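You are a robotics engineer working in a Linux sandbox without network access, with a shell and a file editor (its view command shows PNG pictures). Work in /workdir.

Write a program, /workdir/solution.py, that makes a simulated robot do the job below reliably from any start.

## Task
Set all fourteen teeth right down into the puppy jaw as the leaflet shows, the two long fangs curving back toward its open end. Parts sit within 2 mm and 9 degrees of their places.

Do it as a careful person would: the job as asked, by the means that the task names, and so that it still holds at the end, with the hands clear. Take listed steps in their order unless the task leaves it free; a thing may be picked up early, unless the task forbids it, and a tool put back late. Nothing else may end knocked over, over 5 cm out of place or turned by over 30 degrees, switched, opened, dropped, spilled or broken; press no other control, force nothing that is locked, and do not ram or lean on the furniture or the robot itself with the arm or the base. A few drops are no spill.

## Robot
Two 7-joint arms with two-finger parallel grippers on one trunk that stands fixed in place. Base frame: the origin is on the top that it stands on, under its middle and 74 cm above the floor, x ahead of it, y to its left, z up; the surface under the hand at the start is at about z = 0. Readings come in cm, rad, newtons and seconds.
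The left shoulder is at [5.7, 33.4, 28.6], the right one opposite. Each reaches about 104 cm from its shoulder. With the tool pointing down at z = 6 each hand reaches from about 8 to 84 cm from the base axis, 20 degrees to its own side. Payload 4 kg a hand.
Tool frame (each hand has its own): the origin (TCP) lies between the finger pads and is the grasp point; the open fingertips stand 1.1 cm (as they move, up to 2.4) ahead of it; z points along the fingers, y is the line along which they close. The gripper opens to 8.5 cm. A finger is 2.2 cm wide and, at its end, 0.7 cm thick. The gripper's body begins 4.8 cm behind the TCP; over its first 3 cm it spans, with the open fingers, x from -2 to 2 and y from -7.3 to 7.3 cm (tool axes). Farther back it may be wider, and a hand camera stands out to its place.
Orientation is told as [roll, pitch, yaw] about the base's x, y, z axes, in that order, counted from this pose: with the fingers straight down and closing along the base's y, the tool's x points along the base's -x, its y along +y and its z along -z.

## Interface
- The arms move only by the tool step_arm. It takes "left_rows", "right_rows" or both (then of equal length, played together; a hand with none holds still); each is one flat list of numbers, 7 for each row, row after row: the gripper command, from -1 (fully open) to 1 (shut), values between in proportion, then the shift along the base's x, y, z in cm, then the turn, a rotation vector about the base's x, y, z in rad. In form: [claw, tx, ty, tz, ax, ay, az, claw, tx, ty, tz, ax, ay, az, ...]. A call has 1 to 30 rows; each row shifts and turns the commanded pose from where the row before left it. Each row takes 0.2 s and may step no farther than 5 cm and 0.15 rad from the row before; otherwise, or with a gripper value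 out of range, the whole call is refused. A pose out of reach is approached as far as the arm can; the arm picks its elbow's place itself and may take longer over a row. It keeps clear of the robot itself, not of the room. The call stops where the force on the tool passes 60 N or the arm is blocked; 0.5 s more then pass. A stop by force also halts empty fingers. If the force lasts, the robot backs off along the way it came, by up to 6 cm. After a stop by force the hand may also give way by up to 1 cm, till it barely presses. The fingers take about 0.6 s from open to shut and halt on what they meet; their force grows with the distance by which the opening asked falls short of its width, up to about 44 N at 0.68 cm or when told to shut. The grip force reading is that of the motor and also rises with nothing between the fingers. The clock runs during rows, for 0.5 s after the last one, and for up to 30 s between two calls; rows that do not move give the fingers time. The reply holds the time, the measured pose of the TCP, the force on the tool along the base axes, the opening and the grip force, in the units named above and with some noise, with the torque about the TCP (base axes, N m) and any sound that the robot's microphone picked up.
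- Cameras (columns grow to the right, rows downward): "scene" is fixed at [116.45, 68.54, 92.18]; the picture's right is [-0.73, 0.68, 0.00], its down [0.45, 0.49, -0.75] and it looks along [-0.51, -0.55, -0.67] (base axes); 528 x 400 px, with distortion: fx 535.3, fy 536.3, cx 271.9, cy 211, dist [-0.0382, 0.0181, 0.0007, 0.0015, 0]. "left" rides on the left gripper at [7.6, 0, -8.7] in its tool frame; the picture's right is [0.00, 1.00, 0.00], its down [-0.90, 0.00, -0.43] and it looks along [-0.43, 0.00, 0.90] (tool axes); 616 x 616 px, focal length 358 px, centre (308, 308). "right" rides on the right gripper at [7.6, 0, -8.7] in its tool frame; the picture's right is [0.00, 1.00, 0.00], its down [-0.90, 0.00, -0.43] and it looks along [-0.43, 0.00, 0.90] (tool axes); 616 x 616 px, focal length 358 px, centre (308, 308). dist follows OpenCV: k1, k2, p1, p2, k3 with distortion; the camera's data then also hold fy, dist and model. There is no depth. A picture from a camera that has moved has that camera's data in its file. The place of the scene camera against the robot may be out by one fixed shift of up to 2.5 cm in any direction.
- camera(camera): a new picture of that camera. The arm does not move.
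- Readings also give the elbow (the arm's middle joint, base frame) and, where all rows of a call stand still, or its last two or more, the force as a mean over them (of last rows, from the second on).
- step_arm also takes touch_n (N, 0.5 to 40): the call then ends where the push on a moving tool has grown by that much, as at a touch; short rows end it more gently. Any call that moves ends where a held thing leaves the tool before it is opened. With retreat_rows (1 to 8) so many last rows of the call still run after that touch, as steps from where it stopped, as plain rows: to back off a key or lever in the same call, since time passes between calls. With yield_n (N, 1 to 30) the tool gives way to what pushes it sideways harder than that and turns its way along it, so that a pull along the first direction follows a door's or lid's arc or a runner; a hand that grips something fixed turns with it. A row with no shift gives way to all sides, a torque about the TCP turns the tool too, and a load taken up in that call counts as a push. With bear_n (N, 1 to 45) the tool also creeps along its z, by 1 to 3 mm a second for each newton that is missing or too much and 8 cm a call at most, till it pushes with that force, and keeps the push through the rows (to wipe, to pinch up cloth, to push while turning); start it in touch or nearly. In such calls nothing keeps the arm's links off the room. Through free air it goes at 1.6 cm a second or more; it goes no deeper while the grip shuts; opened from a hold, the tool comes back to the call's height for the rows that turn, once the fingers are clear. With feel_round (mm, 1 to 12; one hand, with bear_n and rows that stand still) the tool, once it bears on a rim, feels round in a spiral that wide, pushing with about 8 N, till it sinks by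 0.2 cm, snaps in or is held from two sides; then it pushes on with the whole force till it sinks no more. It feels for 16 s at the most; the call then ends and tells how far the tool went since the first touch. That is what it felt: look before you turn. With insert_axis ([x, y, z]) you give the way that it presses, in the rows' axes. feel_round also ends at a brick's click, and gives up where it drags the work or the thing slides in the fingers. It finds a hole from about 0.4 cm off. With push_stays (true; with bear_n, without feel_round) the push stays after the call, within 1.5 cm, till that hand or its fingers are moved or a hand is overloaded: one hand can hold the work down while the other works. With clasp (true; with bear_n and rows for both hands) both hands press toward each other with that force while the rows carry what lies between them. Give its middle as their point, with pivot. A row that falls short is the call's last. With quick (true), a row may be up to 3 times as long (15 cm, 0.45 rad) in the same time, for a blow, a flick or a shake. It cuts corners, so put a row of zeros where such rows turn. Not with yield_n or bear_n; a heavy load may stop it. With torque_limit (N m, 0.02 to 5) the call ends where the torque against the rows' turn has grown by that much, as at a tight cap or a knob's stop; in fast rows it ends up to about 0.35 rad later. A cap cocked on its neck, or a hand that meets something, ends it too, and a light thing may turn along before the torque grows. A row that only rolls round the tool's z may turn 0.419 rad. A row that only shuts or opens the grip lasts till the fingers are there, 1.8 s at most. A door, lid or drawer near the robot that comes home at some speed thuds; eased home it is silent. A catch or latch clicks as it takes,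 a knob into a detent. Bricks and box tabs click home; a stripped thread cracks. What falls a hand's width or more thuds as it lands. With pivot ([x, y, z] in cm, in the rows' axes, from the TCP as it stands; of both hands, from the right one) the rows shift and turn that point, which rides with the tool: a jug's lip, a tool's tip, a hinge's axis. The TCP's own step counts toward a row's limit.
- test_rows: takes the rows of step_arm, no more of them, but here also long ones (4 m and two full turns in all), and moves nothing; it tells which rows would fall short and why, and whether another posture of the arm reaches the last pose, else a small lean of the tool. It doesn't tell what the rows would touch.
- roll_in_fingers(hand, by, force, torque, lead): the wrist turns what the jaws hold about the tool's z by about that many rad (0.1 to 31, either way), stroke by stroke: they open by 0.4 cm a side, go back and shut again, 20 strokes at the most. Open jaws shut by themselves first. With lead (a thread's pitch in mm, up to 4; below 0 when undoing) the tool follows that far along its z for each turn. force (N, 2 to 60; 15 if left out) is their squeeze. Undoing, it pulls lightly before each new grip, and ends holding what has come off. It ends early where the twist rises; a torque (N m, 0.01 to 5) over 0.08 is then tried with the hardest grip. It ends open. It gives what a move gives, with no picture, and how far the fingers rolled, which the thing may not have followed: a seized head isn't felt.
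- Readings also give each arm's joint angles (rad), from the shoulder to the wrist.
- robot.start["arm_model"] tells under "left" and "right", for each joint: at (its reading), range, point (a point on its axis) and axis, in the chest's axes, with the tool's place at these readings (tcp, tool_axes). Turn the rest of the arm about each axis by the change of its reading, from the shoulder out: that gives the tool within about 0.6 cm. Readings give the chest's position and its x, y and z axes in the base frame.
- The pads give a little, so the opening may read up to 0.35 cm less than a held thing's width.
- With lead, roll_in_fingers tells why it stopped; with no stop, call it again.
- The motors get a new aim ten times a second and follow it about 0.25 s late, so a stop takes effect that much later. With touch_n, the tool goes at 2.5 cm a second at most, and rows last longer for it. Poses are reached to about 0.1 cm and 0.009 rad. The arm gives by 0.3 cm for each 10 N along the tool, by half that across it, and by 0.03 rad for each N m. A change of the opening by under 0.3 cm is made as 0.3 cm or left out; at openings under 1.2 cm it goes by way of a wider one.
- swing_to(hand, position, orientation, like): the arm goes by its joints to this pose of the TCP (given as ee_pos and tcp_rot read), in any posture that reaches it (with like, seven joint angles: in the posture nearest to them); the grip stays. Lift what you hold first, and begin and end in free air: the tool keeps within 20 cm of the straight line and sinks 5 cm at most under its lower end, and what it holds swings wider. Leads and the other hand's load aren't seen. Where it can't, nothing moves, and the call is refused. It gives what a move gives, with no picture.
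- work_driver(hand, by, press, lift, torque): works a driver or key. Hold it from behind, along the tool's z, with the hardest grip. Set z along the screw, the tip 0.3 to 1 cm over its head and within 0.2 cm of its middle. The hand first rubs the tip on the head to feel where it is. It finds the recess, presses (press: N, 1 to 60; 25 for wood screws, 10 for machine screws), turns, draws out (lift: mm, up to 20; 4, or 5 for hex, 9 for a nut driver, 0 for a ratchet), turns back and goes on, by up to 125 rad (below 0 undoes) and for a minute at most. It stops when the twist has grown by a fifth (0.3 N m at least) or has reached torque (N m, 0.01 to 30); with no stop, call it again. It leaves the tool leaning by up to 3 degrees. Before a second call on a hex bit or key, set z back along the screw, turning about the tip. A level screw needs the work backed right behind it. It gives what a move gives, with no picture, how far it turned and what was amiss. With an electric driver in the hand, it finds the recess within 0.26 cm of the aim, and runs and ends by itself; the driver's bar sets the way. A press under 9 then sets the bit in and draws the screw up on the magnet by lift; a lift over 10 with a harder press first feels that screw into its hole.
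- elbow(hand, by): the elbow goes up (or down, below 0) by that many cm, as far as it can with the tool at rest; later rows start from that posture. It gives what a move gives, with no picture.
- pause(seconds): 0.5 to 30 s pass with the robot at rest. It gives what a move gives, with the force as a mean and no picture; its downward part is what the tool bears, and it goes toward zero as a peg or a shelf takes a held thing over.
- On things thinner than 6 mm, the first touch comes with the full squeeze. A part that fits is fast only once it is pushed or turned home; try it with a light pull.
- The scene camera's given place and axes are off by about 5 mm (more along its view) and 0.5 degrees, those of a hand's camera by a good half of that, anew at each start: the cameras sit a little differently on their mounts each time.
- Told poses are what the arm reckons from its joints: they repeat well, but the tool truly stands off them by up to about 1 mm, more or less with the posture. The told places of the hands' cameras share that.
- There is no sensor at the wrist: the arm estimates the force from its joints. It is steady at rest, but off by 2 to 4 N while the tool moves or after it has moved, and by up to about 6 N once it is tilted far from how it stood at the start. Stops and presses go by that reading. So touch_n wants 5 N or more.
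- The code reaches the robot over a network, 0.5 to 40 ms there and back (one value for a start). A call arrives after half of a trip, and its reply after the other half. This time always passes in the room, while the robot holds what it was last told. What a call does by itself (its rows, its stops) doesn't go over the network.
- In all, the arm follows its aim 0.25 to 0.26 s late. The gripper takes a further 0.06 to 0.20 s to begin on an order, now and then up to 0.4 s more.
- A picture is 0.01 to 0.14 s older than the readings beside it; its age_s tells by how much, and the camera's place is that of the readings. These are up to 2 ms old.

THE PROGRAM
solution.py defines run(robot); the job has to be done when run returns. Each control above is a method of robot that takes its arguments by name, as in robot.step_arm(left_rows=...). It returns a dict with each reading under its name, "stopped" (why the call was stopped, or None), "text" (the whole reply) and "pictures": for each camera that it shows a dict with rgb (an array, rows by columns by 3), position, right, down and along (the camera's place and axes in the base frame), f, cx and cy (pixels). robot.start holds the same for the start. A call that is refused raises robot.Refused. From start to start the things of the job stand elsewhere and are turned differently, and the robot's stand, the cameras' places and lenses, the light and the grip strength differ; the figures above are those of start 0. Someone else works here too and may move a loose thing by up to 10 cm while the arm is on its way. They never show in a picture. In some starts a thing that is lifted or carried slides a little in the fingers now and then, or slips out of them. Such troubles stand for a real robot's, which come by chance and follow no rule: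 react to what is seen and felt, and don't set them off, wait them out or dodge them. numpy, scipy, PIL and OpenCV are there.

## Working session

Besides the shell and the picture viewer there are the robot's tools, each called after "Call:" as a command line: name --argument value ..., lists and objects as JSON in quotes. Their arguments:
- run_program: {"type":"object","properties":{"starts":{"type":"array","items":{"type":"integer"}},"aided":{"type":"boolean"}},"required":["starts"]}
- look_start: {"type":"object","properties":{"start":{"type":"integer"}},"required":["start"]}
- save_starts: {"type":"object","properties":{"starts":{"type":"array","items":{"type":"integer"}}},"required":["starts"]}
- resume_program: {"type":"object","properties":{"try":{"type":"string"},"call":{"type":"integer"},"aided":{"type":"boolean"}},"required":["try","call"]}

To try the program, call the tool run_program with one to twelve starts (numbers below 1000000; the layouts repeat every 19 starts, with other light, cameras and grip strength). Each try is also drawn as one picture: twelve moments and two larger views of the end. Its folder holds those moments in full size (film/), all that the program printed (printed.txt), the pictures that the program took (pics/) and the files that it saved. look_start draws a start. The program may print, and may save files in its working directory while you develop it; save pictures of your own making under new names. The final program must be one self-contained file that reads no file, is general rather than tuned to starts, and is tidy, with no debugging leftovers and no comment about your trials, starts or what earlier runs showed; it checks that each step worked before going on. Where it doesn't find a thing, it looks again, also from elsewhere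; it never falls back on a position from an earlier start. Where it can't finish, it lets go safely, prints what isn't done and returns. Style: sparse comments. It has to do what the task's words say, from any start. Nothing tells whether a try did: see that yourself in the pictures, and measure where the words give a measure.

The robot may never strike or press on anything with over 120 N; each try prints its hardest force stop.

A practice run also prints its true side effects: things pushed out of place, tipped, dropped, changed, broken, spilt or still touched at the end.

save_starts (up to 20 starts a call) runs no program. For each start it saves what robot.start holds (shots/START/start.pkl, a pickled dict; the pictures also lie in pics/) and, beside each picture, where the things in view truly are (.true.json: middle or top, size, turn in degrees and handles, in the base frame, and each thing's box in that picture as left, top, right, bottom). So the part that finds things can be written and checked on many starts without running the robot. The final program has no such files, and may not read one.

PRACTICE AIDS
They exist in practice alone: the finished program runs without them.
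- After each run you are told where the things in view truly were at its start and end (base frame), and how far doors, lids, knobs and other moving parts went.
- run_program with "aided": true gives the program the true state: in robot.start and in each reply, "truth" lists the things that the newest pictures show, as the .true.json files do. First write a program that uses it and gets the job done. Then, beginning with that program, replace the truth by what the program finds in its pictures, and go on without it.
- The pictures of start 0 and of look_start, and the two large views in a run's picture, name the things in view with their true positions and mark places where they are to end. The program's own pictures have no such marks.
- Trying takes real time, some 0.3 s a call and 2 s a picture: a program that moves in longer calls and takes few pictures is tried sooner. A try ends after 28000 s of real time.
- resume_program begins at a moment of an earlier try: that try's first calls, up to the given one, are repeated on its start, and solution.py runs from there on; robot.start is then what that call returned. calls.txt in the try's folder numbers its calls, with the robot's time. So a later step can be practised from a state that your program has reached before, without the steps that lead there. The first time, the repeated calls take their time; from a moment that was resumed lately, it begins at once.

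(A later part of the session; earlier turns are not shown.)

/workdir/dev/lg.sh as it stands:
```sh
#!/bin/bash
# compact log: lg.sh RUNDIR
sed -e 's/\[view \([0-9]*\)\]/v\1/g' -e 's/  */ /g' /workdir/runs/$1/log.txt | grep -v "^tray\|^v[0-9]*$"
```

```bash
cd /workdir && ls && cat mk.sh && wc -l src/*.py && dev/lg.sh 018_start21 | head -120
```

```text
dev
mk.sh
pics
runs
shots
solution.py
src
src_v1
start0
#!/bin/bash
cd /workdir; cat src/[a-y]_*.py src/z_debug.py > solution.py; python3 -c "import solution"
  254 src/a_shapes.py
  569 src/b_vision.py
  211 src/c_arm.py
  281 src/d_bench.py
  209 src/e_plan.py
  233 src/f_job.py
   97 src/z_debug.py
 1854 total
calibrate left [13, 14, 13, 14] (array([-0.13, 0.01, 0.35]), array([ 0.15, -0.12, 0.05]), array([43.12, 3.31, 4.4 ]), 90.35190876713692)
calibrate right [14, 14, 13, 14] (array([0.27, 0.08, 0.29]), array([-0.15, 0.4 , 0.07]), array([43.12, 3.39, 4.4 ]), 90.70532941936064)
large cheek tooth right -6.80 [ 46.91 -19.59 4.99 -0. 0. 3.07] [36.41 -3.5 7.08 -0. 0. -3.13] 75.20
v15 tooth [ 46.89 -19.59 0.72] [-0.01 0.01 0.01] 85.81 1.00
 grip 1.71 1.69 [0.5 0.7 0.9]
v16 held 1.71 [-0.03 -0.03 0.18] [-2.08 0.15 0.58] 0.76
 truth-est [ 0.02 -0.12 0.16] jaw 3 of 3 + 0 [43.08 3.42 4.38] 90.67
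 in [-0.05 0.02 -0.17] [-1.4 0.5 4.8] 1.71
v17 jaw 5 of 4 + 1 [43.1 3.41 4.39] 90.69
 seated -0.02 0.89 1.00
large cheek tooth left 6.80 [45.75 41.23 5.04 -0. 0. -3.09] [36.22 10.13 7.06 -0. -0. -3.13] 109.10
v18 tooth [45.75 41.27 0.77] [0.01 0.06 0.01] 93.09 1.00
 grip 1.67 1.69 [-1.1 1.7 0. ]
v19 held 0.80 [ 0.05 -0.14 1.36] [ 0.58 0.84 -0.61] 0.86
 truth-est [-0.09 -0. -0.34] jaw 3 of 3 + 0 [43.14 3.33 4.41] 90.45
 in [ 0.11 -0.03 0.44] [2.4 0.7 5.1] 0.65
v20 jaw 5 of 3 + 2 [43.14 3.3 4.41] 90.42
 seated 0.08 0.97 1.00
medium cheek tooth left -6.10 [ 47.35 -13.61 4.96 -0. 0. 3.07] [41.29 -2.82 7.09 0. -0. -3.13] 139.70
v21 tooth [ 47.35 -13.64 0.69] [ 0.01 -0.03 0.01] 85.37 0.99
 grip 1.48 1.47 [ 0.4 -1. 0.9]
v22 held 1.48 [-0.06 -0.02 0.21] [ 0.35 -0.42 0.09] 0.86
 truth-est [0.05 0. 0.24] jaw 5 of 3 + 2 [43.11 3.32 4.37] 90.38
 in [-0. -0.06 1.2 ] [-3.7 0.6 5. ] 1.48
v23 held 1.48 [-0.02 -0.03 0.02] [-1.05 -0.12 0.04] 0.82
 truth-est [ 0.06 -0.01 0.19] jaw 5 of 3 + 2 [43.12 3.32 4.37] 90.34
 in [-0.05 0.02 -0.18] [-1.5 2.2 4.4] 1.48
v24 jaw 10 of 7 + 3 [43.13 3.31 4.38] 90.37
 seated 0.01 0.92 1.00
medium cheek tooth left 6.10 [53.53 35.64 5.06 -0. -0. -3.08] [41.19 9.39 7.07 0. 0. -3.14] 180.60
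v25 tooth [53.55 35.64 0.78] [0.01 0.01 0. ] 93.36 0.97
 grip 1.48 1.47 [-0.4 0.5 1.3]
v26 held 1.48 [-0.1 0.02 0.21] [-0.04 -0.56 0.3 ] 0.77
 truth-est [0.01 0.03 0.12] jaw 5 of 3 + 2 [43.17 3.3 4.38] 90.41
 in [-0.02 -0. -0.08] [-0.1 2. 5.4] 1.48
v27 jaw 9 of 6 + 4 [43.12 3.33 4.36] 90.42
 seated -0.02 0.92 1.00
small cheek tooth left 5.50 [38.86 28.86 5.02 0. -0. -3.09] [45.18 8.84 7.04 0. 0. -3.13] 210.10
v28 tooth [38.89 29. 0.75] [0.02 0.14 0.01] 93.19 0.96
 grip 1.37 1.33 [-0.2 1. 0.9]
v29 held 1.37 [-0.03 0.05 0.13] [-1.33 -0.2 0.04] 0.93
 truth-est [-0.08 -0.05 -0.02] jaw 12 of 8 + 4 [43.16 3.29 4.41] 90.42
 in [ 0.06 -0.01 -0. ] [-1.5 2.9 4.9] 1.37
v30 jaw 13 of 9 + 5 [43.15 3.3 4.4 ] 90.39
 seated 0.01 0.84 1.00
small cheek tooth right -5.50 [ 53.92 -26.13 4.99 -0. -0. 3.07] [45.28 -2.19 7.08 -0. 0. -3.13] 245.40
v31 tooth [ 53.87 -26.14 0.72] [-0.05 0. 0.01] 85.53 0.97
 grip 1.41 1.33 [ 1.2 -0.5 1.4]
v32 held 1.37 [0.03 0.02 0.01] [-0.49 0.17 0.3 ] 0.67
 truth-est [-0.02 0.03 -0.04] jaw 12 of 7 + 5 [43.04 3.4 4.38] 90.78
 in [ 0.06 -0.06 0.2 ] [-0.2 -2.4 4.3] 1.37
v33 jaw 14 of 8 + 6 [43.11 3.38 4.39] 90.71
 seated 0.07 0.84 1.00
incisor right -3.90 [ 39.91 -13.06 4.96 -0. -0. -1.64] [52.35 -0.41 7.07 -0. -0. -1.56] 275.60
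v34 tooth [ 39.87 -12.98 0.69] [-0.04 0.08 0. ] 85.97 0.97
 grip 1.22 1.20 [1.3 1. 1.7]
v35 held 1.22 [-0.08 -0.05 0.09] [-0.39 -0.58 0.05] 0.82
 truth-est [ 0.06 -0.06 0.12] jaw 10 of 8 + 3 [43.07 3.31 4.4 ] 90.71
 in [ 0. 0. -0.1] [-1.1 -0.6 5.6] 1.22
v36 jaw 11 of 6 + 6 [43.09 3.33 4.42] 90.75
 seated -0.02 0.84 1.00
incisor right -2.34 [ 54.41 -19.7 4.97 0. 0. -1.64] [52.86 1.57 7.1 -0. 0. -1.56] 308.40
v37 tooth [ 54.34 -20.17 0.69] [-0.03 -0.02 0. ] 86.04 0.95
 grip 1.22 1.20 [-0.1 0.6 0.6]
v38 held 1.22 [-0.06 -0. 0.16] [-0.02 -0.2 0.02] 0.80
 truth-est [ 0.01 -0.04 0.03] jaw 11 of 7 + 4 [43.1 3.27 4.41] 90.73
 in [ 0.02 0.04 -0.07] [-1.8 0.7 5.1] 1.22
v39 jaw 12 of 5 + 7 [43.12 3.31 4.38] 90.78
 seated 0.01 0.98 1.00
incisor right -0.78 [ 46.49 -25.11 4.96 0. 0. -1.64] [53.13 3.12 7.05 -0. 0. -1.56] 337.60
v40 tooth [ 46.41 -25.56 0.68] [-0.04 -0. 0. ] 86.05 0.95
 grip 1.22 1.20 [0.6 0.3 1.3]
v41 held 1.22 [ 0. -0.02 0.04] [ 0.29 0.33 -0.09] 0.76
 truth-est [-0.01 -0.14 0.08] jaw 11 of 6 + 5 [43.12 3.31 4.36] 90.77
 in [0.03 0.03 0.01] [-0.6 -0.9 5.1] 1.22
v42 jaw 11 of 4 + 8 [43.12 3.31 4.4 ] 90.74
 seated 0.02 0.90 1.00
incisor left 0.78 [53.8 30.1 5. -0. -0. 1.62] [53.1 4.67 7.08 0. -0. 1.58] 374.70
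v43 tooth [53.86 29.65 0.72] [0.03 0. 0. ] 92.64 0.95
 grip 1.22 1.20 [ 0.2 -0.5 0.9]
v44 held 1.22 [-0.03 -0.04 0.13] [-0.13 0.21 -0.13] 0.85
 truth-est [-0.08 -0.09 0.16] jaw 10 of 4 + 6 [43.21 3.32 4.42] 90.31
 in [ 0.02 0.06 -0.15] [-0.3 3.3 5.2] 1.22
v45 jaw 11 of 2 + 9 [43.19 3.3 4.37] 90.37
 seated -0.04 0.90 1.00
incisor left 2.34 [46.01 35.7 4.99 -0. 0. 1.62] [52.92 6.16 7.05 -0. 0. 1.58] 406.80
v46 tooth [46.05 35.23 0.71] [ 0.02 -0.02 0. ] 92.87 0.98
 grip 1.22 1.20 [-0.7 -0.8 0.1]
v47 held 1.22 [-0.16 0.03 0.01] [ 0.59 -1.23 -0.25] 0.83
 truth-est [ 0. -0.06 0.05] jaw 10 of 3 + 7 [43.18 3.36 4.41] 90.32
 in [-0.01 -0.03 -0.04] [-1. 0.6 6.6] 1.22
v48 jaw 11 of 1 + 10 [43.19 3.3 4.41] 90.40
 seated -0.05 0.89 1.00
incisor left 3.90 [38.24 41.28 4.99 -0. 0. 1.62] [52.36 7.72 7.08 -0. -0. 1.58] 437.80
v49 tooth [38.26 40.84 0.72] [-0. 0.01 0. ] 92.94 0.97
 grip 1.22 1.20 [-0.4 1.4 -0.3]
v50 held 1.22 [-0.11 -0.02 0.08] [-0.85 -0.61 -0.02] 0.86
 truth-est [-0.07 -0.08 0.1 ] jaw 9 of 1 + 8 [43.21 3.34 4.38] 90.36
 in [ 0.02 -0.02 -0.04] [-2.1 2. 5. ] 1.22
v51 jaw 11 of 2 + 11 [43.18 3.3 4.38] 90.36
 seated -0.11 0.83 1.00
fang left -5.60 [ 39.43 -19.03 5.34 0. -0. 3.07] [49.92 -2.25 7.06 -0. 0. -3.14] 467.60
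v52 tooth [ 39.48 -18.99 0.65] [0.04 0.04 0. ] 85.60 0.98
 grip 1.82 1.83 [ 0.3 -0.2 0.2]
v53 held 1.82 [ 0.02 0.02 -0.3 ] [-0.4 -0.5 -0.18] 0.64
 truth-est [-0.28 -0.04 -0.25] jaw 12 of 2 + 11 [43.15 3.27 4.4 ] 90.29
TROUBLE the fingers have no room at the socket
v54 held 1.82 [-0.15 -0.02 0.35] [ 0.42 0.22 -0.07] 0.81
 truth-est [-0.04 0.01 0.1 ]
v55 held 1.82 [-0.01 -0.01 0.06] [ 0.04 0.44 -0.03] 0.89
 truth-est [-0.03 -0.03 0.17] down [ 0.06 -0.06 -1.09] [0.4 0.3 3.5]
v58 fallen fang [ 43.93 -13.41 4.97] [-0. -0.02 1. ] 2.69 0.95
v60 jaw 13 of 2 + 11 [43.16 3.28 4.42] 90.33
v68 jaw 13 of 2 + 12 [43.13 3.31 4.38] 90.83
 jaw 8 of 2 + 8 [43.17 3.35 4.4 ] 90.77
 jaw 14 of 2 + 12 [43.13 3.32 4.37] 90.73
 jaw 10 of 2 + 9 [43.15 3.32 4.42] 90.75
 socket large cheek tooth -6.80 4 0 0.91 0.01 1.00
 socket large cheek tooth 6.80 4 0 0.93 0.02 1.00
 socket medium cheek tooth -6.10 4 0 0.87 0.03 1.00
```

```bash
cd /workdir && cat src/f_job.py
```

```text
# ---------------------------------------------------------------- the job

PROBES = ((0, 0), (0, 0), (0.14, 0), (-0.14, 0), (0, 0.14), (0, -0.14), (0.28, 0), (-0.28, 0))


class Job:
    def __init__(self, robot):
        self.bench = Bench(robot)
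        self.planner = Planner(self.bench)
        self.troubles = Trouble, robot.Refused, np.linalg.LinAlgError, cv2.error
        self.unsure = True
        self.last_trouble = None

    def raised(self, tool, tooth):
        """The tool's pose, straight up to where the tooth in it is free."""
        return shifted(tool, Z * max(self.bench.floor - tooth.points[:, 2].min(), 2))

    def pick(self, plan):
        bench, arm, tooth, grasp = self.bench, plan.arm, plan.tooth, plan.grasp
        arm.asked = min(grasp.width + grasp.spare, OPEN)
        arm.travel(self.raised(tooth.pose @ grasp.pose, tooth), bench.floor)
        view = arm.look()
        tooth = fit_tooth([view], slid_to_fit(view, tooth, 8), STANDING_PLAY)
        share = agreement(view, tooth, covered_by(view, [t for t in bench.loose + bench.seated if t is not plan.tooth]))
        DBG("  tooth", tooth.pose[:3, 3], tooth.pose[:3, 3] - plan.tooth.pose[:3, 3], np.degrees(heading(tooth.pose)), share)
        if share is None:
            tooth = plan.tooth
        elif share < (0.72 if tooth.sunk else 0.45):
            raise Trouble(f"the {tooth.kind.name} is not where it was")
        pose = level(*tooth.pose[:3, 3], heading(tooth.pose)) if tooth.sunk else tooth.pose
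        drop = tooth.points[:, 2].max() - apply(pose @ grasp.pose, HAND)[:, 2].min() + 0.5
        above = shifted(pose @ grasp.pose, Z * drop)
        arm.move(above, pace=1.0, touch_n=10)
        arm.settle(above)
        if arm.sink(drop, 8, pace=0.5) and arm.pose[2, 3] > above[2, 3] - drop + 0.6:
            self.planner.met_something.append(plan.take)
            raise Trouble("the fingers met something")
        held = inverse(arm.pose) @ pose
        arm.grip(0)
        DBG("  grip", arm.opening, grasp.width, arm.reading("wrist_force"))
        if arm.opening < 0.6 or plan.socket and abs(arm.opening - grasp.width) > 0.2:
            arm.grip(min(grasp.width + grasp.spare, OPEN))
            raise Trouble(f"the {tooth.kind.name} is not in the fingers")
        bench.loose.remove(plan.tooth)
        arm.load = Tooth(tooth.kind, held, False)
        arm.nudge(Z * 2.0, count=3)

    def check_hold(self, arm):
        if arm.opening < 0.6:
            raise Trouble(f"the {arm.load.kind.name} slipped out")

    def see_load(self, arm, knocked=False):
        """Look how the tooth sits in the fingers now."""
        self.check_hold(arm)
        view = arm.look()
        tooth = find_held(view, Tooth(arm.load.kind, view.tool @ arm.load.pose, False), knocked)
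        now = inverse(view.tool) @ tooth.pose
        DBG("  held", arm.opening, (now - arm.load.pose)[:3, 3], turn_between(arm.load.pose, now) * 57.3, agreement(view, tooth))
        TRUTH(tooth)
        arm.load.pose = now
        return view, tooth

    def let_go(self, arm, spare):
        arm.grip(min(arm.opening + spare, OPEN))
        arm.load = None
        arm.nudge(Z * 4.0, count=4)

    def hover(self, plan):
        """Over the socket, drawn back and outward so that root and rim show side by side."""
        goal = self.planner.in_base(plan)
        tool = self.raised(goal @ plan.grasp.pose, Tooth(plan.tooth.kind, goal))
        outward = np.sign(tool[:3, 1] @ (goal - self.bench.jaw)[:3, 3])
        return shifted(tool, (2.2 * outward * tool[:3, 1] - 1.2 * tool[:3, 0]) * (1, 1, 0))

    def aim(self, plan, knocked):
        """Measure the held tooth and the socket in one picture; gives the tool's pose with the tooth seated."""
        bench, arm = self.bench, plan.arm
        for _ in range(3):
            arm.travel(self.hover(plan), bench.floor - 0.3)
            RECORD(self, plan, knocked)
            view, tooth = self.see_load(arm, knocked)
            if bench.measure_jaw(view, [tooth]):
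                return self.planner.in_base(plan) @ inverse(arm.load.pose)
            bench.find_jaw(arm)
        raise Trouble("the jaw could not be measured")

    def insert(self, plan):
        bench, arm, depth = self.bench, plan.arm, plan.socket.kind.depth
        for attempt, probe in enumerate(PROBES):
            put = self.aim(plan, attempt > 0)
            if not self.planner.is_clear(put, plan.grasp.width, 0, bench.seated, -0.05):
                raise Trouble("the fingers have no room at the socket")
            mouth = shifted(put, Z * (depth + 0.4) + (put[:3, :2] @ probe) * (1, 1, 0) + MISS())
            arm.move(at_height(mouth, arm.pose[2, 3]))
            arm.move(mouth, pace=1.0, touch_n=8)
            arm.settle(mouth)
            if not arm.sink(1.2, 6, pace=0.12):
                arm.sink(depth - 0.6, 6, pace=0.3)
            arm.bear(5)
            self.check_hold(arm)
            short = arm.pose[2, 3] - put[2, 3]
            DBG("  in", arm.pose[:3, 3] - put[:3, 3], arm.reading("wrist_force"), arm.opening)
            if -0.7 < short < depth - 0.8:
                self.let_go(arm, NARROW)
                return
            if depth - 0.1 < short < depth + 0.8:   # on the rim: that tells how low the root hangs
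                arm.load.pose = shifted(arm.load.pose, arm.pose[2, :3] * (depth - short))
            arm.nudge(Z * (depth + 1 - min(short, depth)), count=3)
        raise Trouble(f"the {plan.socket.kind.name} does not go into its socket")

    def set_down(self, arm, goal, stand):
        """Put the held tooth on a flat place, gently."""
        bench, kind = self.bench, arm.load.kind
        arm.travel(self.raised(goal @ inverse(arm.load.pose), Tooth(kind, goal)), bench.floor)
        if stand:
            self.see_load(arm)
            self.see_load(arm, knocked=True)
        above = shifted(goal @ inverse(arm.load.pose), 0.9 * Z)
        arm.move(above, pace=1.0, touch_n=8)
        arm.settle(above)
        arm.sink(1.3, 5, pace=0.1)
        self.check_hold(arm)
        DBG("  down", arm.pose[:3, 3] - above[:3, 3], arm.reading("wrist_force"))
        self.let_go(arm, WIDE)
        bench.examine(kind, apply(goal, (0, 0, kind.depth / 2)))

    def check_seat(self, arm, socket):
        bench = self.bench
        arm.travel(at_height(arm.pose, max(13.5, bench.floor + 2.5)), 0)
        view = arm.look()
        if bench.measure_jaw(view):
            share, high = bench.occupants(view, socket)[0]
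            DBG("  seated", high, share, ivory_over(view, bench.jaw, socket))
            if share > 0.7 and high < 0.25:
                return
        bench.find_jaw(arm)
        bench.check_sockets([socket])
        if socket.kind in bench.missing:
            raise Trouble(f"the {socket.kind.name} is not in its socket")

    def step(self, kind, fallen_first):
        """Bring one tooth a stage further."""
        bench, plan = self.bench, None
        for sunk in (not fallen_first, fallen_first):
            teeth = [tooth for tooth in bench.loose if tooth.kind is kind and tooth.sunk == sunk]
            plan = plan or self.planner.choose(teeth, (0, 1) if sunk else (0, 1, 2))
        if plan is None:
            raise Trouble(f"no {kind.name} within reach")
        DBG(plan.tooth.kind.name, plan.arm.name, plan.socket and plan.socket.x, split(plan.take), split(self.planner.in_base(plan) @ plan.grasp.pose), plan.arm.readings["t"])
        SHOVE(self, plan)
        self.pick(plan)
        DROP(self, plan)
        if plan.socket:
            self.insert(plan)
            bench.filled[plan.socket] = inverse(plan.socket.seat) @ plan.goal
            self.check_seat(plan.arm, plan.socket)
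        else:
            self.set_down(plan.arm, plan.goal, stand=plan.goal[2, 2] > 0.9)

    def put_back(self, arm):
        """Set the held tooth on a free place of a tray."""
        tooth = Tooth(arm.load.kind, arm.pose @ arm.load.pose, False)
        places = self.planner.places(tooth, np.eye(4) if tooth.upright else tooth.pose)
        tools = [goal @ inverse(arm.load.pose) for goal, _ in places]
        for tool in sorted(tools, key=lambda tool: arm.strain(tool) + gap(tool, arm.pose) / 20):
            clear = self.planner.is_clear(tool, arm.opening, WIDE, self.bench.loose + self.bench.seated, 0.2)
            if clear and self.planner.risk(arm, tool) < np.inf and arm.can_follow(arm.route(tool, self.bench.floor)):
                self.set_down(arm, tool @ arm.load.pose, tooth.upright)
                return
        raise Trouble(f"no place for the {tooth.kind.name}")

    def free_hands(self):
        for arm in self.bench.arms:
            if not arm.parked:
                arm.nudge(Z * np.clip(15 - arm.pose[2, 3], 0, 12), count=5)
            if arm.load and arm.opening > 0.6:
                try:
                    self.put_back(arm)
                except Trouble as trouble:
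                    DBG("TROUBLE putting back", trouble)
            if arm.load and arm.opening > 0.6:
                arm.sink(min(arm.pose[2, 3], 14), 5, pace=0.5)
                self.let_go(arm, WIDE)
            arm.load, arm.asked = None, OPEN

    def attempt(self, action, *arguments):
        """After anything has gone wrong, the hands are freed and everything is looked for again."""
        try:
            if self.unsure:
                self.free_hands()
                self.bench.take_stock()
            self.unsure = False
            action(*arguments)
        except self.troubles as trouble:
            DBG("TROUBLE", trouble)
            self.unsure = True
            self.last_trouble = trouble
        return not self.unsure

    def fill(self, kind):
        spent, most = 0, len(self.bench.filled)
        while spent < 12 and self.planner.open_sockets(kind):
            spent += 1 if self.attempt(self.step, kind, spent < 7) else 2
            if len(self.bench.filled) > most:
                spent, most = 0, len(self.bench.filled)

    def work(self):
        for _ in range(2):
            for kind in KINDS:
                self.fill(kind)
            checked = any(self.attempt(self.bench.check_sockets, SOCKETS) for _ in range(2))
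            if checked and not self.bench.empty:
                return
        print(f"Gave up: {self.last_trouble}.")

    def finish(self):
        try:
            self.free_hands()
            self.bench.use(None)
        except self.troubles as trouble:
            print(f"Could not clear the hands: {trouble}.")
        for socket in self.bench.empty:
            print(f"Not done: the {socket.kind.name} at ({socket.x}, {socket.y}) cm of the jaw.")


def run(robot):
    job = Job(robot)
    try:
        job.work()
    finally:
        job.finish()
```

```bash
cd /workdir && cat src/a_shapes.py src/c_arm.py
```

```text
"""Set the fourteen teeth into the puppy jaw, in the order of the leaflet.

Lengths are in cm, poses are 4 x 4 matrices in the base frame.
"""
from dataclasses import dataclass
from functools import cached_property
from itertools import islice, product

import cv2
import numpy as np
from scipy.optimize import least_squares
from scipy.spatial.distance import cdist
from scipy.spatial.transform import Rotation

# ---------------------------------------------------------------- geometry

X, Y, Z = np.eye(3)


def frame(at=(0, 0, 0), turn=(0, 0, 0)):
    pose = np.eye(4)
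    pose[:3, :3] = cv2.Rodrigues(np.array(turn, float))[0]
    pose[:3, 3] = at
    return pose


def level(x, y, z, yaw):
    return frame((x, y, z), (0, 0, yaw))


def inverse(pose):
    result = np.eye(4)
    result[:3, :3] = pose[:3, :3].T
    result[:3, 3] = -pose[:3, 3] @ pose[:3, :3]
    return result


def apply(pose, points):
    return np.asarray(points, float) @ pose[:3, :3].T + pose[:3, 3]


def shifted(pose, by):
    return frame(by) @ pose


def turn_between(a, b):
    return Rotation.from_matrix(b[:3, :3] @ a[:3, :3].T).as_rotvec()


def heading(pose):
    return np.arctan2(pose[1, 0], pose[0, 0])


def wrap(angle):
    return (angle + np.pi) % (2 * np.pi) - np.pi


def norm(v):
    return float(np.linalg.norm(v))


def gap(a, b):
    """Level distance between two poses."""
    return norm(a[:2, 3] - b[:2, 3])


def ramp(value, low, high):
    return np.clip((value - low) / (high - low), 0, 1)


# ---------------------------------------------------------------- the parts
# A tooth's origin is the tip of its root, z up, y toward the jaw's open end.

HALF_TURNS = [level(0, 0, 0, 0), level(0, 0, 0, np.pi)]


def section(z, half_x, half_y, power=2.0, y=0.0):
    angle = np.arange(24) * np.pi / 12
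    c, s = np.cos(angle), np.sin(angle)
    return np.c_[half_x * np.sign(c) * abs(c) ** (2 / power),
                 y + half_y * np.sign(s) * abs(s) ** (2 / power), np.full(24, z)]


def rectangle(z, half_x, half_y):
    return np.array([[i * half_x, j * half_y, z] for i, j in ((1, 1), (-1, 1), (-1, -1), (1, -1))])


def cheek_crown(half_x, half_y, top, cusp_x, cusp_y, cusps):
    body = [section(z, half_x - less, half_y - less * 1.05, 3.6)
            for z, less in ((1.6, 0.064), (2.02, 0), (2.45, 0.017), (2.81, 0.145))]
    return [np.vstack(body)] + [
        np.vstack([section(2.81 + (top - 2.81) * t, cusp_x * s, cusp_y * s, y=y)
                   for t, s in ((0, 1), (0.5, 0.66), (1, 0.08))]) for y in cusps]


def incisor_crown():
    return [np.vstack([section(*s, 3.4) for s in (
        (1.6, 0.632, 0.575), (2.16, 0.695, 0.625), (2.93, 0.71, 0.51), (3.8, 0.57, 0.125))])]


def fang_crown():
    rings = [section(z, half_x, half_y, 2.8, y) for z, y, half_x, half_y in (
        (2.02, 0, 0.925, 1.1), (3.0, 0, 0.94, 1.06), (3.96, 0, 0.87, 0.98),
        (4.93, 0.21, 0.68, 0.735), (5.89, 0.54, 0.45, 0.53), (6.84, 1.26, 0.05, 0.1))]
    return [np.vstack(pair) for pair in zip(rings, rings[1:])]


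@dataclass(eq=False)
class Kind:
    name: str
    root: tuple        # half width, half length, height
    crown: list        # convex pieces
    colour: tuple      # of the root: hue and its spread in degrees, least saturation
    close_along: int   # the axis that the fingers close along at the jaw
    two_way: bool      # the same after half a turn

    @cached_property
    def parts(self):
        a, b, height = self.root
        root = np.vstack([rectangle(0, a - 0.14, b - 0.14), rectangle(0.22, a, b), rectangle(height, a, b)])
        return [root] + self.crown

    @cached_property
    def points(self):
        return np.vstack(self.parts)

    @cached_property
    def top(self):
        return self.points[:, 2].max()

    @property
    def depth(self):
        return self.root[2]

    @property
    def flips(self):
        return HALF_TURNS[:1 + self.two_way]

    def width(self, axis):
        """What the fingers read on the crown's foot."""
        return np.ptp(self.points[self.points[:, 2] < self.depth + 1.3, axis]) - 0.05


LARGE = Kind("large cheek tooth", (0.6, 1.6, 1.6),
             cheek_crown(0.87, 1.955, 4.42, 0.685, 0.776, (-0.85, 0.85)), (282, 34, 0.2), 0, True)
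MEDIUM = Kind("medium cheek tooth", (0.5, 1.12, 1.6),
              cheek_crown(0.76, 1.452, 4.12, 0.628, 0.72, (0,)), (120, 40, 0.22), 0, True)
SMALL = Kind("small cheek tooth", (0.45, 0.755, 1.6),
             cheek_crown(0.69, 1.05, 3.7, 0.553, 0.783, (0,)), (42, 22, 0.52), 0, True)
INCISOR = Kind("incisor", (0.495, 0.4, 1.6), incisor_crown(), (225, 32, 0.33), 1, True)
FANG = Kind("fang", (0.66, 0.8, 2.02), fang_crown(), (7, 11, 0.53), 0, False)
KINDS = (LARGE, MEDIUM, SMALL, INCISOR, FANG)

GUM_TOP = 4.4
RIM = 0.18
PLATE = (10.0, 12.5)
PLATE_TOP = 1.4
TONGUE_HEIGHT = 1.4
TRAY = (10.0, 12.0)
TRAY_TOP = 1.6
TRAY_FLOOR = 0.7


@dataclass(eq=False)
class Socket:
    kind: Kind
    x: float
    y: float

    @property
    def mouth(self):
        return np.array([self.x, self.y, 0.0])

    @property
    def border(self):
        return section(0, *np.add(self.kind.root[:2], RIM + 0.07), 8) + self.mouth

    @property
    def seat(self):
        return frame((self.x, self.y, -self.kind.depth))


# The jaw's origin is in the plane of the gum's top, y toward its open end.
SOCKETS = [Socket(kind, side * x, y) for kind, x, y in (
    (LARGE, 6.8, 6.8), (MEDIUM, 6.1, 1.9), (SMALL, 5.5, -2.1), (INCISOR, 3.9, -9.2),
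    (INCISOR, 2.34, -9.75), (INCISOR, 0.78, -10.0), (FANG, 5.6, -6.7)) for side in (-1, 1)]
HALF_GUM = np.array([(2.5, -11.1), (5.65, -10.2), (7.4, -6.85), (7.0, -2.5), (8.75, 9.3), (8.2, 10.2),
                     (6.3, 10.2), (5.65, 9.4), (4.1, -2.3), (3.85, -6.85), (2.0, -8.35)])
GUM = np.vstack([HALF_GUM, HALF_GUM[::-1] * (-1, 1)])


@dataclass(eq=False)
class Tooth:
    kind: Kind
    pose: np.ndarray
    sunk: bool = True   # its root stands in a hole

    @property
    def points(self):
        return apply(self.pose, self.kind.points)

    @property
    def middle(self):
        return apply(self.pose, (0, 0, self.kind.top / 2))

    @property
    def upright(self):
        return self.pose[2, 2] > 0.9


def beyond(pose, half, points):
    """How far the points lie outside a level rectangle."""
    return (abs(apply(inverse(pose), points)[..., :2]) - half).max(-1)


# ---------------------------------------------------------------- the hand

DOWN = frame(turn=(0, np.pi, 0))
OPEN = 8.5


def tip_ahead(opening):
    """How far the fingertips stand ahead of the TCP."""
    return np.sqrt(5.5 ** 2 - (opening / 2 - 0.7) ** 2) - 3.1


def hand_boxes(opening, wider=0.0):
    """Camera, wrist, palm, fingers and knuckles in the tool frame, as (low corner, high corner)."""
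    tip, inner = tip_ahead(opening), opening / 2
    boxes = [((2, -2.6, -14), (10.3, 2.6, -7.0)), ((-4.5, -5, -35), (4.5, 5, -9)),
             ((-2.2, -7.3, -12), (2.2, 7.3, -4.8))]
    for half, near, far, back, front in ((1.1, 0, 0.7, 4.8, 0), (0.8, 0.7, 1.6, 4.8, 0.7),
                                         (1.9, 0.1, 3.2, 8.0, 4.2)):
        near, far = inner + near, inner + far + wider
        boxes += [((-half, near, tip - back), (half, far, tip - front)),
                  ((-half, -far, tip - back), (half, -near, tip - front))]
    return np.array(boxes)


def hand_points(opening, wider=0.0):
    """Points along the edges of the hand."""
    shares = [s for s in product(np.linspace(0, 1, 6), repeat=3) if sum(v in (0, 1) for v in s) >= 2]
    return np.vstack([low + (high - low) * shares for low, high in hand_boxes(opening, wider)])


def clearance(tool, boxes, points):
    """The least distance from the hand to the points."""
    if not len(points):
        return np.inf
    local = apply(inverse(tool), points)[:, None]
    outside = np.maximum(boxes[:, 0] - local, local - boxes[:, 1])
    return float((np.linalg.norm(np.maximum(outside, 0), axis=-1) + np.minimum(outside.max(-1), 0)).min())


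# ---------------------------------------------------------------- the arms

HAND = hand_points(2.0)
CAMERA_AT = np.array([7.6, 0, -8.7])
CAMERA_ALONG = np.array([-0.432, 0, 0.902])


class Trouble(Exception):
    """A step did not work."""


def split(pose):
    """A tool pose as x, y, z, its lean about x and y, and its yaw."""
    axis = np.cross(-Z, pose[:3, 2])
    lean = axis * np.arctan2(norm(axis), -pose[2, 2]) / max(norm(axis), 1e-9)
    return np.r_[pose[:3, 3], lean[:2], heading(frame(turn=-lean) @ pose @ DOWN)]


def join(state):
    return frame(state[:3], (state[3], state[4], 0)) @ frame(turn=(0, 0, state[5])) @ DOWN


def at_height(pose, z):
    return shifted(pose, Z * (z - pose[2, 3]))


class Arm:
    HIGH = 35.0   # above the leaflet

    def __init__(self, robot, readings, name):
        self.robot, self.readings, self.name = robot, readings, name
        self.camera = Camera()
        self.camera.view(robot.start["pictures"][name])
        self.calibrated = False
        self.parked = False
        self.asked = OPEN
        self.load = None   # the held tooth, in the tool's frame
        model = robot.start["arm_model"][name]
        points = np.array(model["point"]) + robot.start["chest position"]
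        self.shoulder = np.r_[points[0, :2], points[1, 2]]
        self.hand_length = norm(np.subtract(model["tcp"], model["point"][5]))
        self.length = norm(points[3] - points[1]) + norm(points[5] - points[3])
        self.roll_sign = np.sign(model["axis"][6][2])
        self.free_yaw = split(self.pose)[5] - self.roll - self.bearing(self.pose)
        self.first_posture = self.reading("joint angles")

    def reading(self, what):
        return np.array(self.readings[f"{self.name}_{what}"], float)

    @property
    def pose(self):
        turn = Rotation.from_euler("xyz", self.reading("tcp_rot")).as_rotvec()
        return frame(self.reading("ee_pos"), turn) @ DOWN

    @property
    def opening(self):
        return float(self.reading("gripper_width"))

    @property
    def roll(self):
        return self.roll_sign * self.reading("joint angles")[6]

    @property
    def twisted(self):
        """Whether the shoulder or the forearm has wound itself up toward its end."""
        return abs(self.reading("joint angles")[:5:2]).max() > 2.2

    def wrist(self, pose):
        return apply(pose, (0, 0, -self.hand_length)) - self.shoulder

    def bearing(self, pose):
        wrist = self.wrist(pose)
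        return np.arctan2(wrist[1], wrist[0])

    def wind(self, pose):
        """About how far the last joint stands from its middle at this pose."""
        return wrap(split(pose)[5] - self.free_yaw - self.bearing(pose))

    def reaches(self, pose):
        wrist = self.wrist(pose)
        return norm(wrist) < self.length - 1.2 and norm(wrist[:2]) > 26 and abs(self.wind(pose)) < 2.75

    def strain(self, pose):
        return 0.3 * self.wind(pose) ** 2 + max(norm(self.wrist(pose)) - 62, 0) / 5

    def state(self, pose, roll=0.0):
        state = split(pose)
        middle = self.free_yaw + self.bearing(pose) + roll
        state[5] = middle + wrap(state[5] - middle)
        return state

    def rows(self, goals, pace=4.5, rows_a_leg=None):
        claw = 1 - 2 * self.asked / OPEN
        rows, state = [], self.state(self.pose, self.roll)
        for goal in goals:
            change = self.state(goal) - state
            count = max(norm(change[:3]) / pace, (norm(change[3:5]) + abs(change[5])) / 0.14, 0.01)
            count = rows_a_leg or int(np.ceil(count))
            shares = np.ones(count) if rows_a_leg or pace < 1 else np.r_[0.4, np.ones(count), 0.3]
            for share in shares / shares.sum():
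                before, state = state, state + change * share
                rows.append([claw, *(state - before)[:3], *turn_between(join(before), join(state))])
        return rows

    def play(self, rows, **options):
        for first in range(0, len(rows), 30):
            flat = [float(value) for row in rows[first:first + 30] for value in row]
            self.readings.update(self.robot.step_arm(**{f"{self.name}_rows": flat}, **options))
            if self.readings["stopped"]:
                return self.readings["stopped"]
        return None

    def can_follow(self, goals):
        rows = self.rows(goals, rows_a_leg=min(3, 30 // len(goals)))
        try:
            reply = self.robot.test_rows(**{f"{self.name}_rows": [float(v) for row in rows for v in row]})
        except self.robot.Refused as e:
            DBG("test refused", e)
            return False
        DBG(None if "short" not in reply["text"] else reply["text"])
        return "short" not in reply["text"]

    def move(self, *goals, pace=4.5, **options):
        stopped = self.play(self.rows(goals, pace), **options)
        if stopped or norm(self.pose[:3, 3] - goals[-1][:3, 3]) > 0.8:
            raise Trouble(f"the {self.name} arm did not get there: {stopped or 'out of reach'}")

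    def nudge(self, shift, turn=(0, 0, 0), count=1, **options):
        return self.play([[1 - 2 * self.asked / OPEN, *np.r_[shift, turn] / count]] * count, **options)

    def settle(self, goal):
        """Average out the joints' scatter."""
        for share in (1 / 2, 1 / 3):
            self.nudge((goal - self.pose)[:3, 3] * share, turn_between(self.pose, goal) * share)

    def sink(self, depth, force, pace):
        """Straight down until the push has grown by force; tells whether it did."""
        return bool(self.nudge(-Z * depth, count=max(1, int(np.ceil(depth / pace))), touch_n=force))

    def bear(self, force):
        self.nudge(np.zeros(3), count=6, bear_n=force, insert_axis=[0, 0, -1])

    def grip(self, opening):
        self.asked = opening
        self.play([[1 - 2 * opening / OPEN, 0, 0, 0, 0, 0, 0]] * 2)

    def gate(self, pose):
        """A pose above the leaflet's height, as nearly over this one as the arm gets."""
        state = split(pose)
        state[2:5] = self.HIGH, 0, 0
        out = state[:2] - self.shoulder[:2]
        state[:2] = self.shoulder[:2] + out * np.clip(norm(out), 40, 56) / norm(out)
        return join(state)

    def hang(self, poses):
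        """How far the hand and its load reach below the TCP in these poses."""
        points = np.vstack([HAND] + ([self.load.points] if self.load else []))
        return max(-(points @ pose[2, :3]).min() for pose in poses)

    def route(self, goal, floor):
        """Up, across with everything above floor, and down; from the parking place by way of the gate."""
        here = self.gate(goal) if self.parked else self.pose
        over = floor + self.hang(map(join, np.linspace(self.state(here), self.state(goal), 5)))
        return [at_height(here, max(over, here[2, 3])), at_height(goal, max(over, goal[2, 3])), goal]

    def travel(self, goal, floor):
        legs, last = [], self.pose
        for pose in self.route(goal, floor):
            if norm(pose - last) > 0.1:
                legs.append(pose)
                last = pose
        self.parked = False
        self.move(*legs or [goal])

    def park(self):
        if self.parked:
            return
        here = self.pose
        state = self.state(here, self.roll)
        state[:5] = *(self.shoulder[:2] + (38, 22 * np.sign(self.shoulder[1]))), self.HIGH, 0, 0
        state[5] -= self.wind(join(state)) - np.clip(self.roll, -1.8, 1.8)
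        self.play(self.rows([at_height(here, max(here[2, 3], 11 + self.hang([here]))), self.gate(here), join(state)]))
        if self.pose[2, 3] > 20 and (self.twisted or norm(self.pose[:3, 3] - state[:3]) > 1):
            self.readings.update(self.robot.swing_to(
                hand=self.name, position=state[:3].tolist(), orientation=[0, 0, float(wrap(state[5]))],
                like=[*self.first_posture[:6].tolist(), float(self.reading("joint angles")[6])]))
            DBG("swung", self.name, self.reading("joint angles"))
        if norm(self.pose[:3, 3] - state[:3]) > 1:
            raise Trouble(f"the {self.name} arm did not get out of the way")
        self.parked = True

    def look(self):
        picture = self.robot.camera(camera=self.name)["pictures"][self.name]
        return self.camera.view(picture, self.pose, self.opening)

    def yaw_at(self, target, wind):
        out = target - self.shoulder
        return self.free_yaw + np.arctan2(out[1], out[0]) + wind

    def viewpoints(self, target, distance, yaw):
        """Poses whose camera looks at the target, upright first and then leaning ever farther out."""
        out = np.append(target[:2] - self.shoulder[:2], 0)
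        for lean in np.radians((0, 10, -10, 20, 30)):
            pose = frame(turn=np.cross(out, Z) / norm(out) * lean) @ level(0, 0, 0, yaw) @ DOWN
            along = apply(pose, CAMERA_ALONG)
            pose[:3, 3] = target - apply(pose, CAMERA_AT) - distance * along
            pose[:3, 3] += along * max(13.0 - pose[2, 3], 0) / along[2]
            if self.reaches(pose):
                yield pose
```

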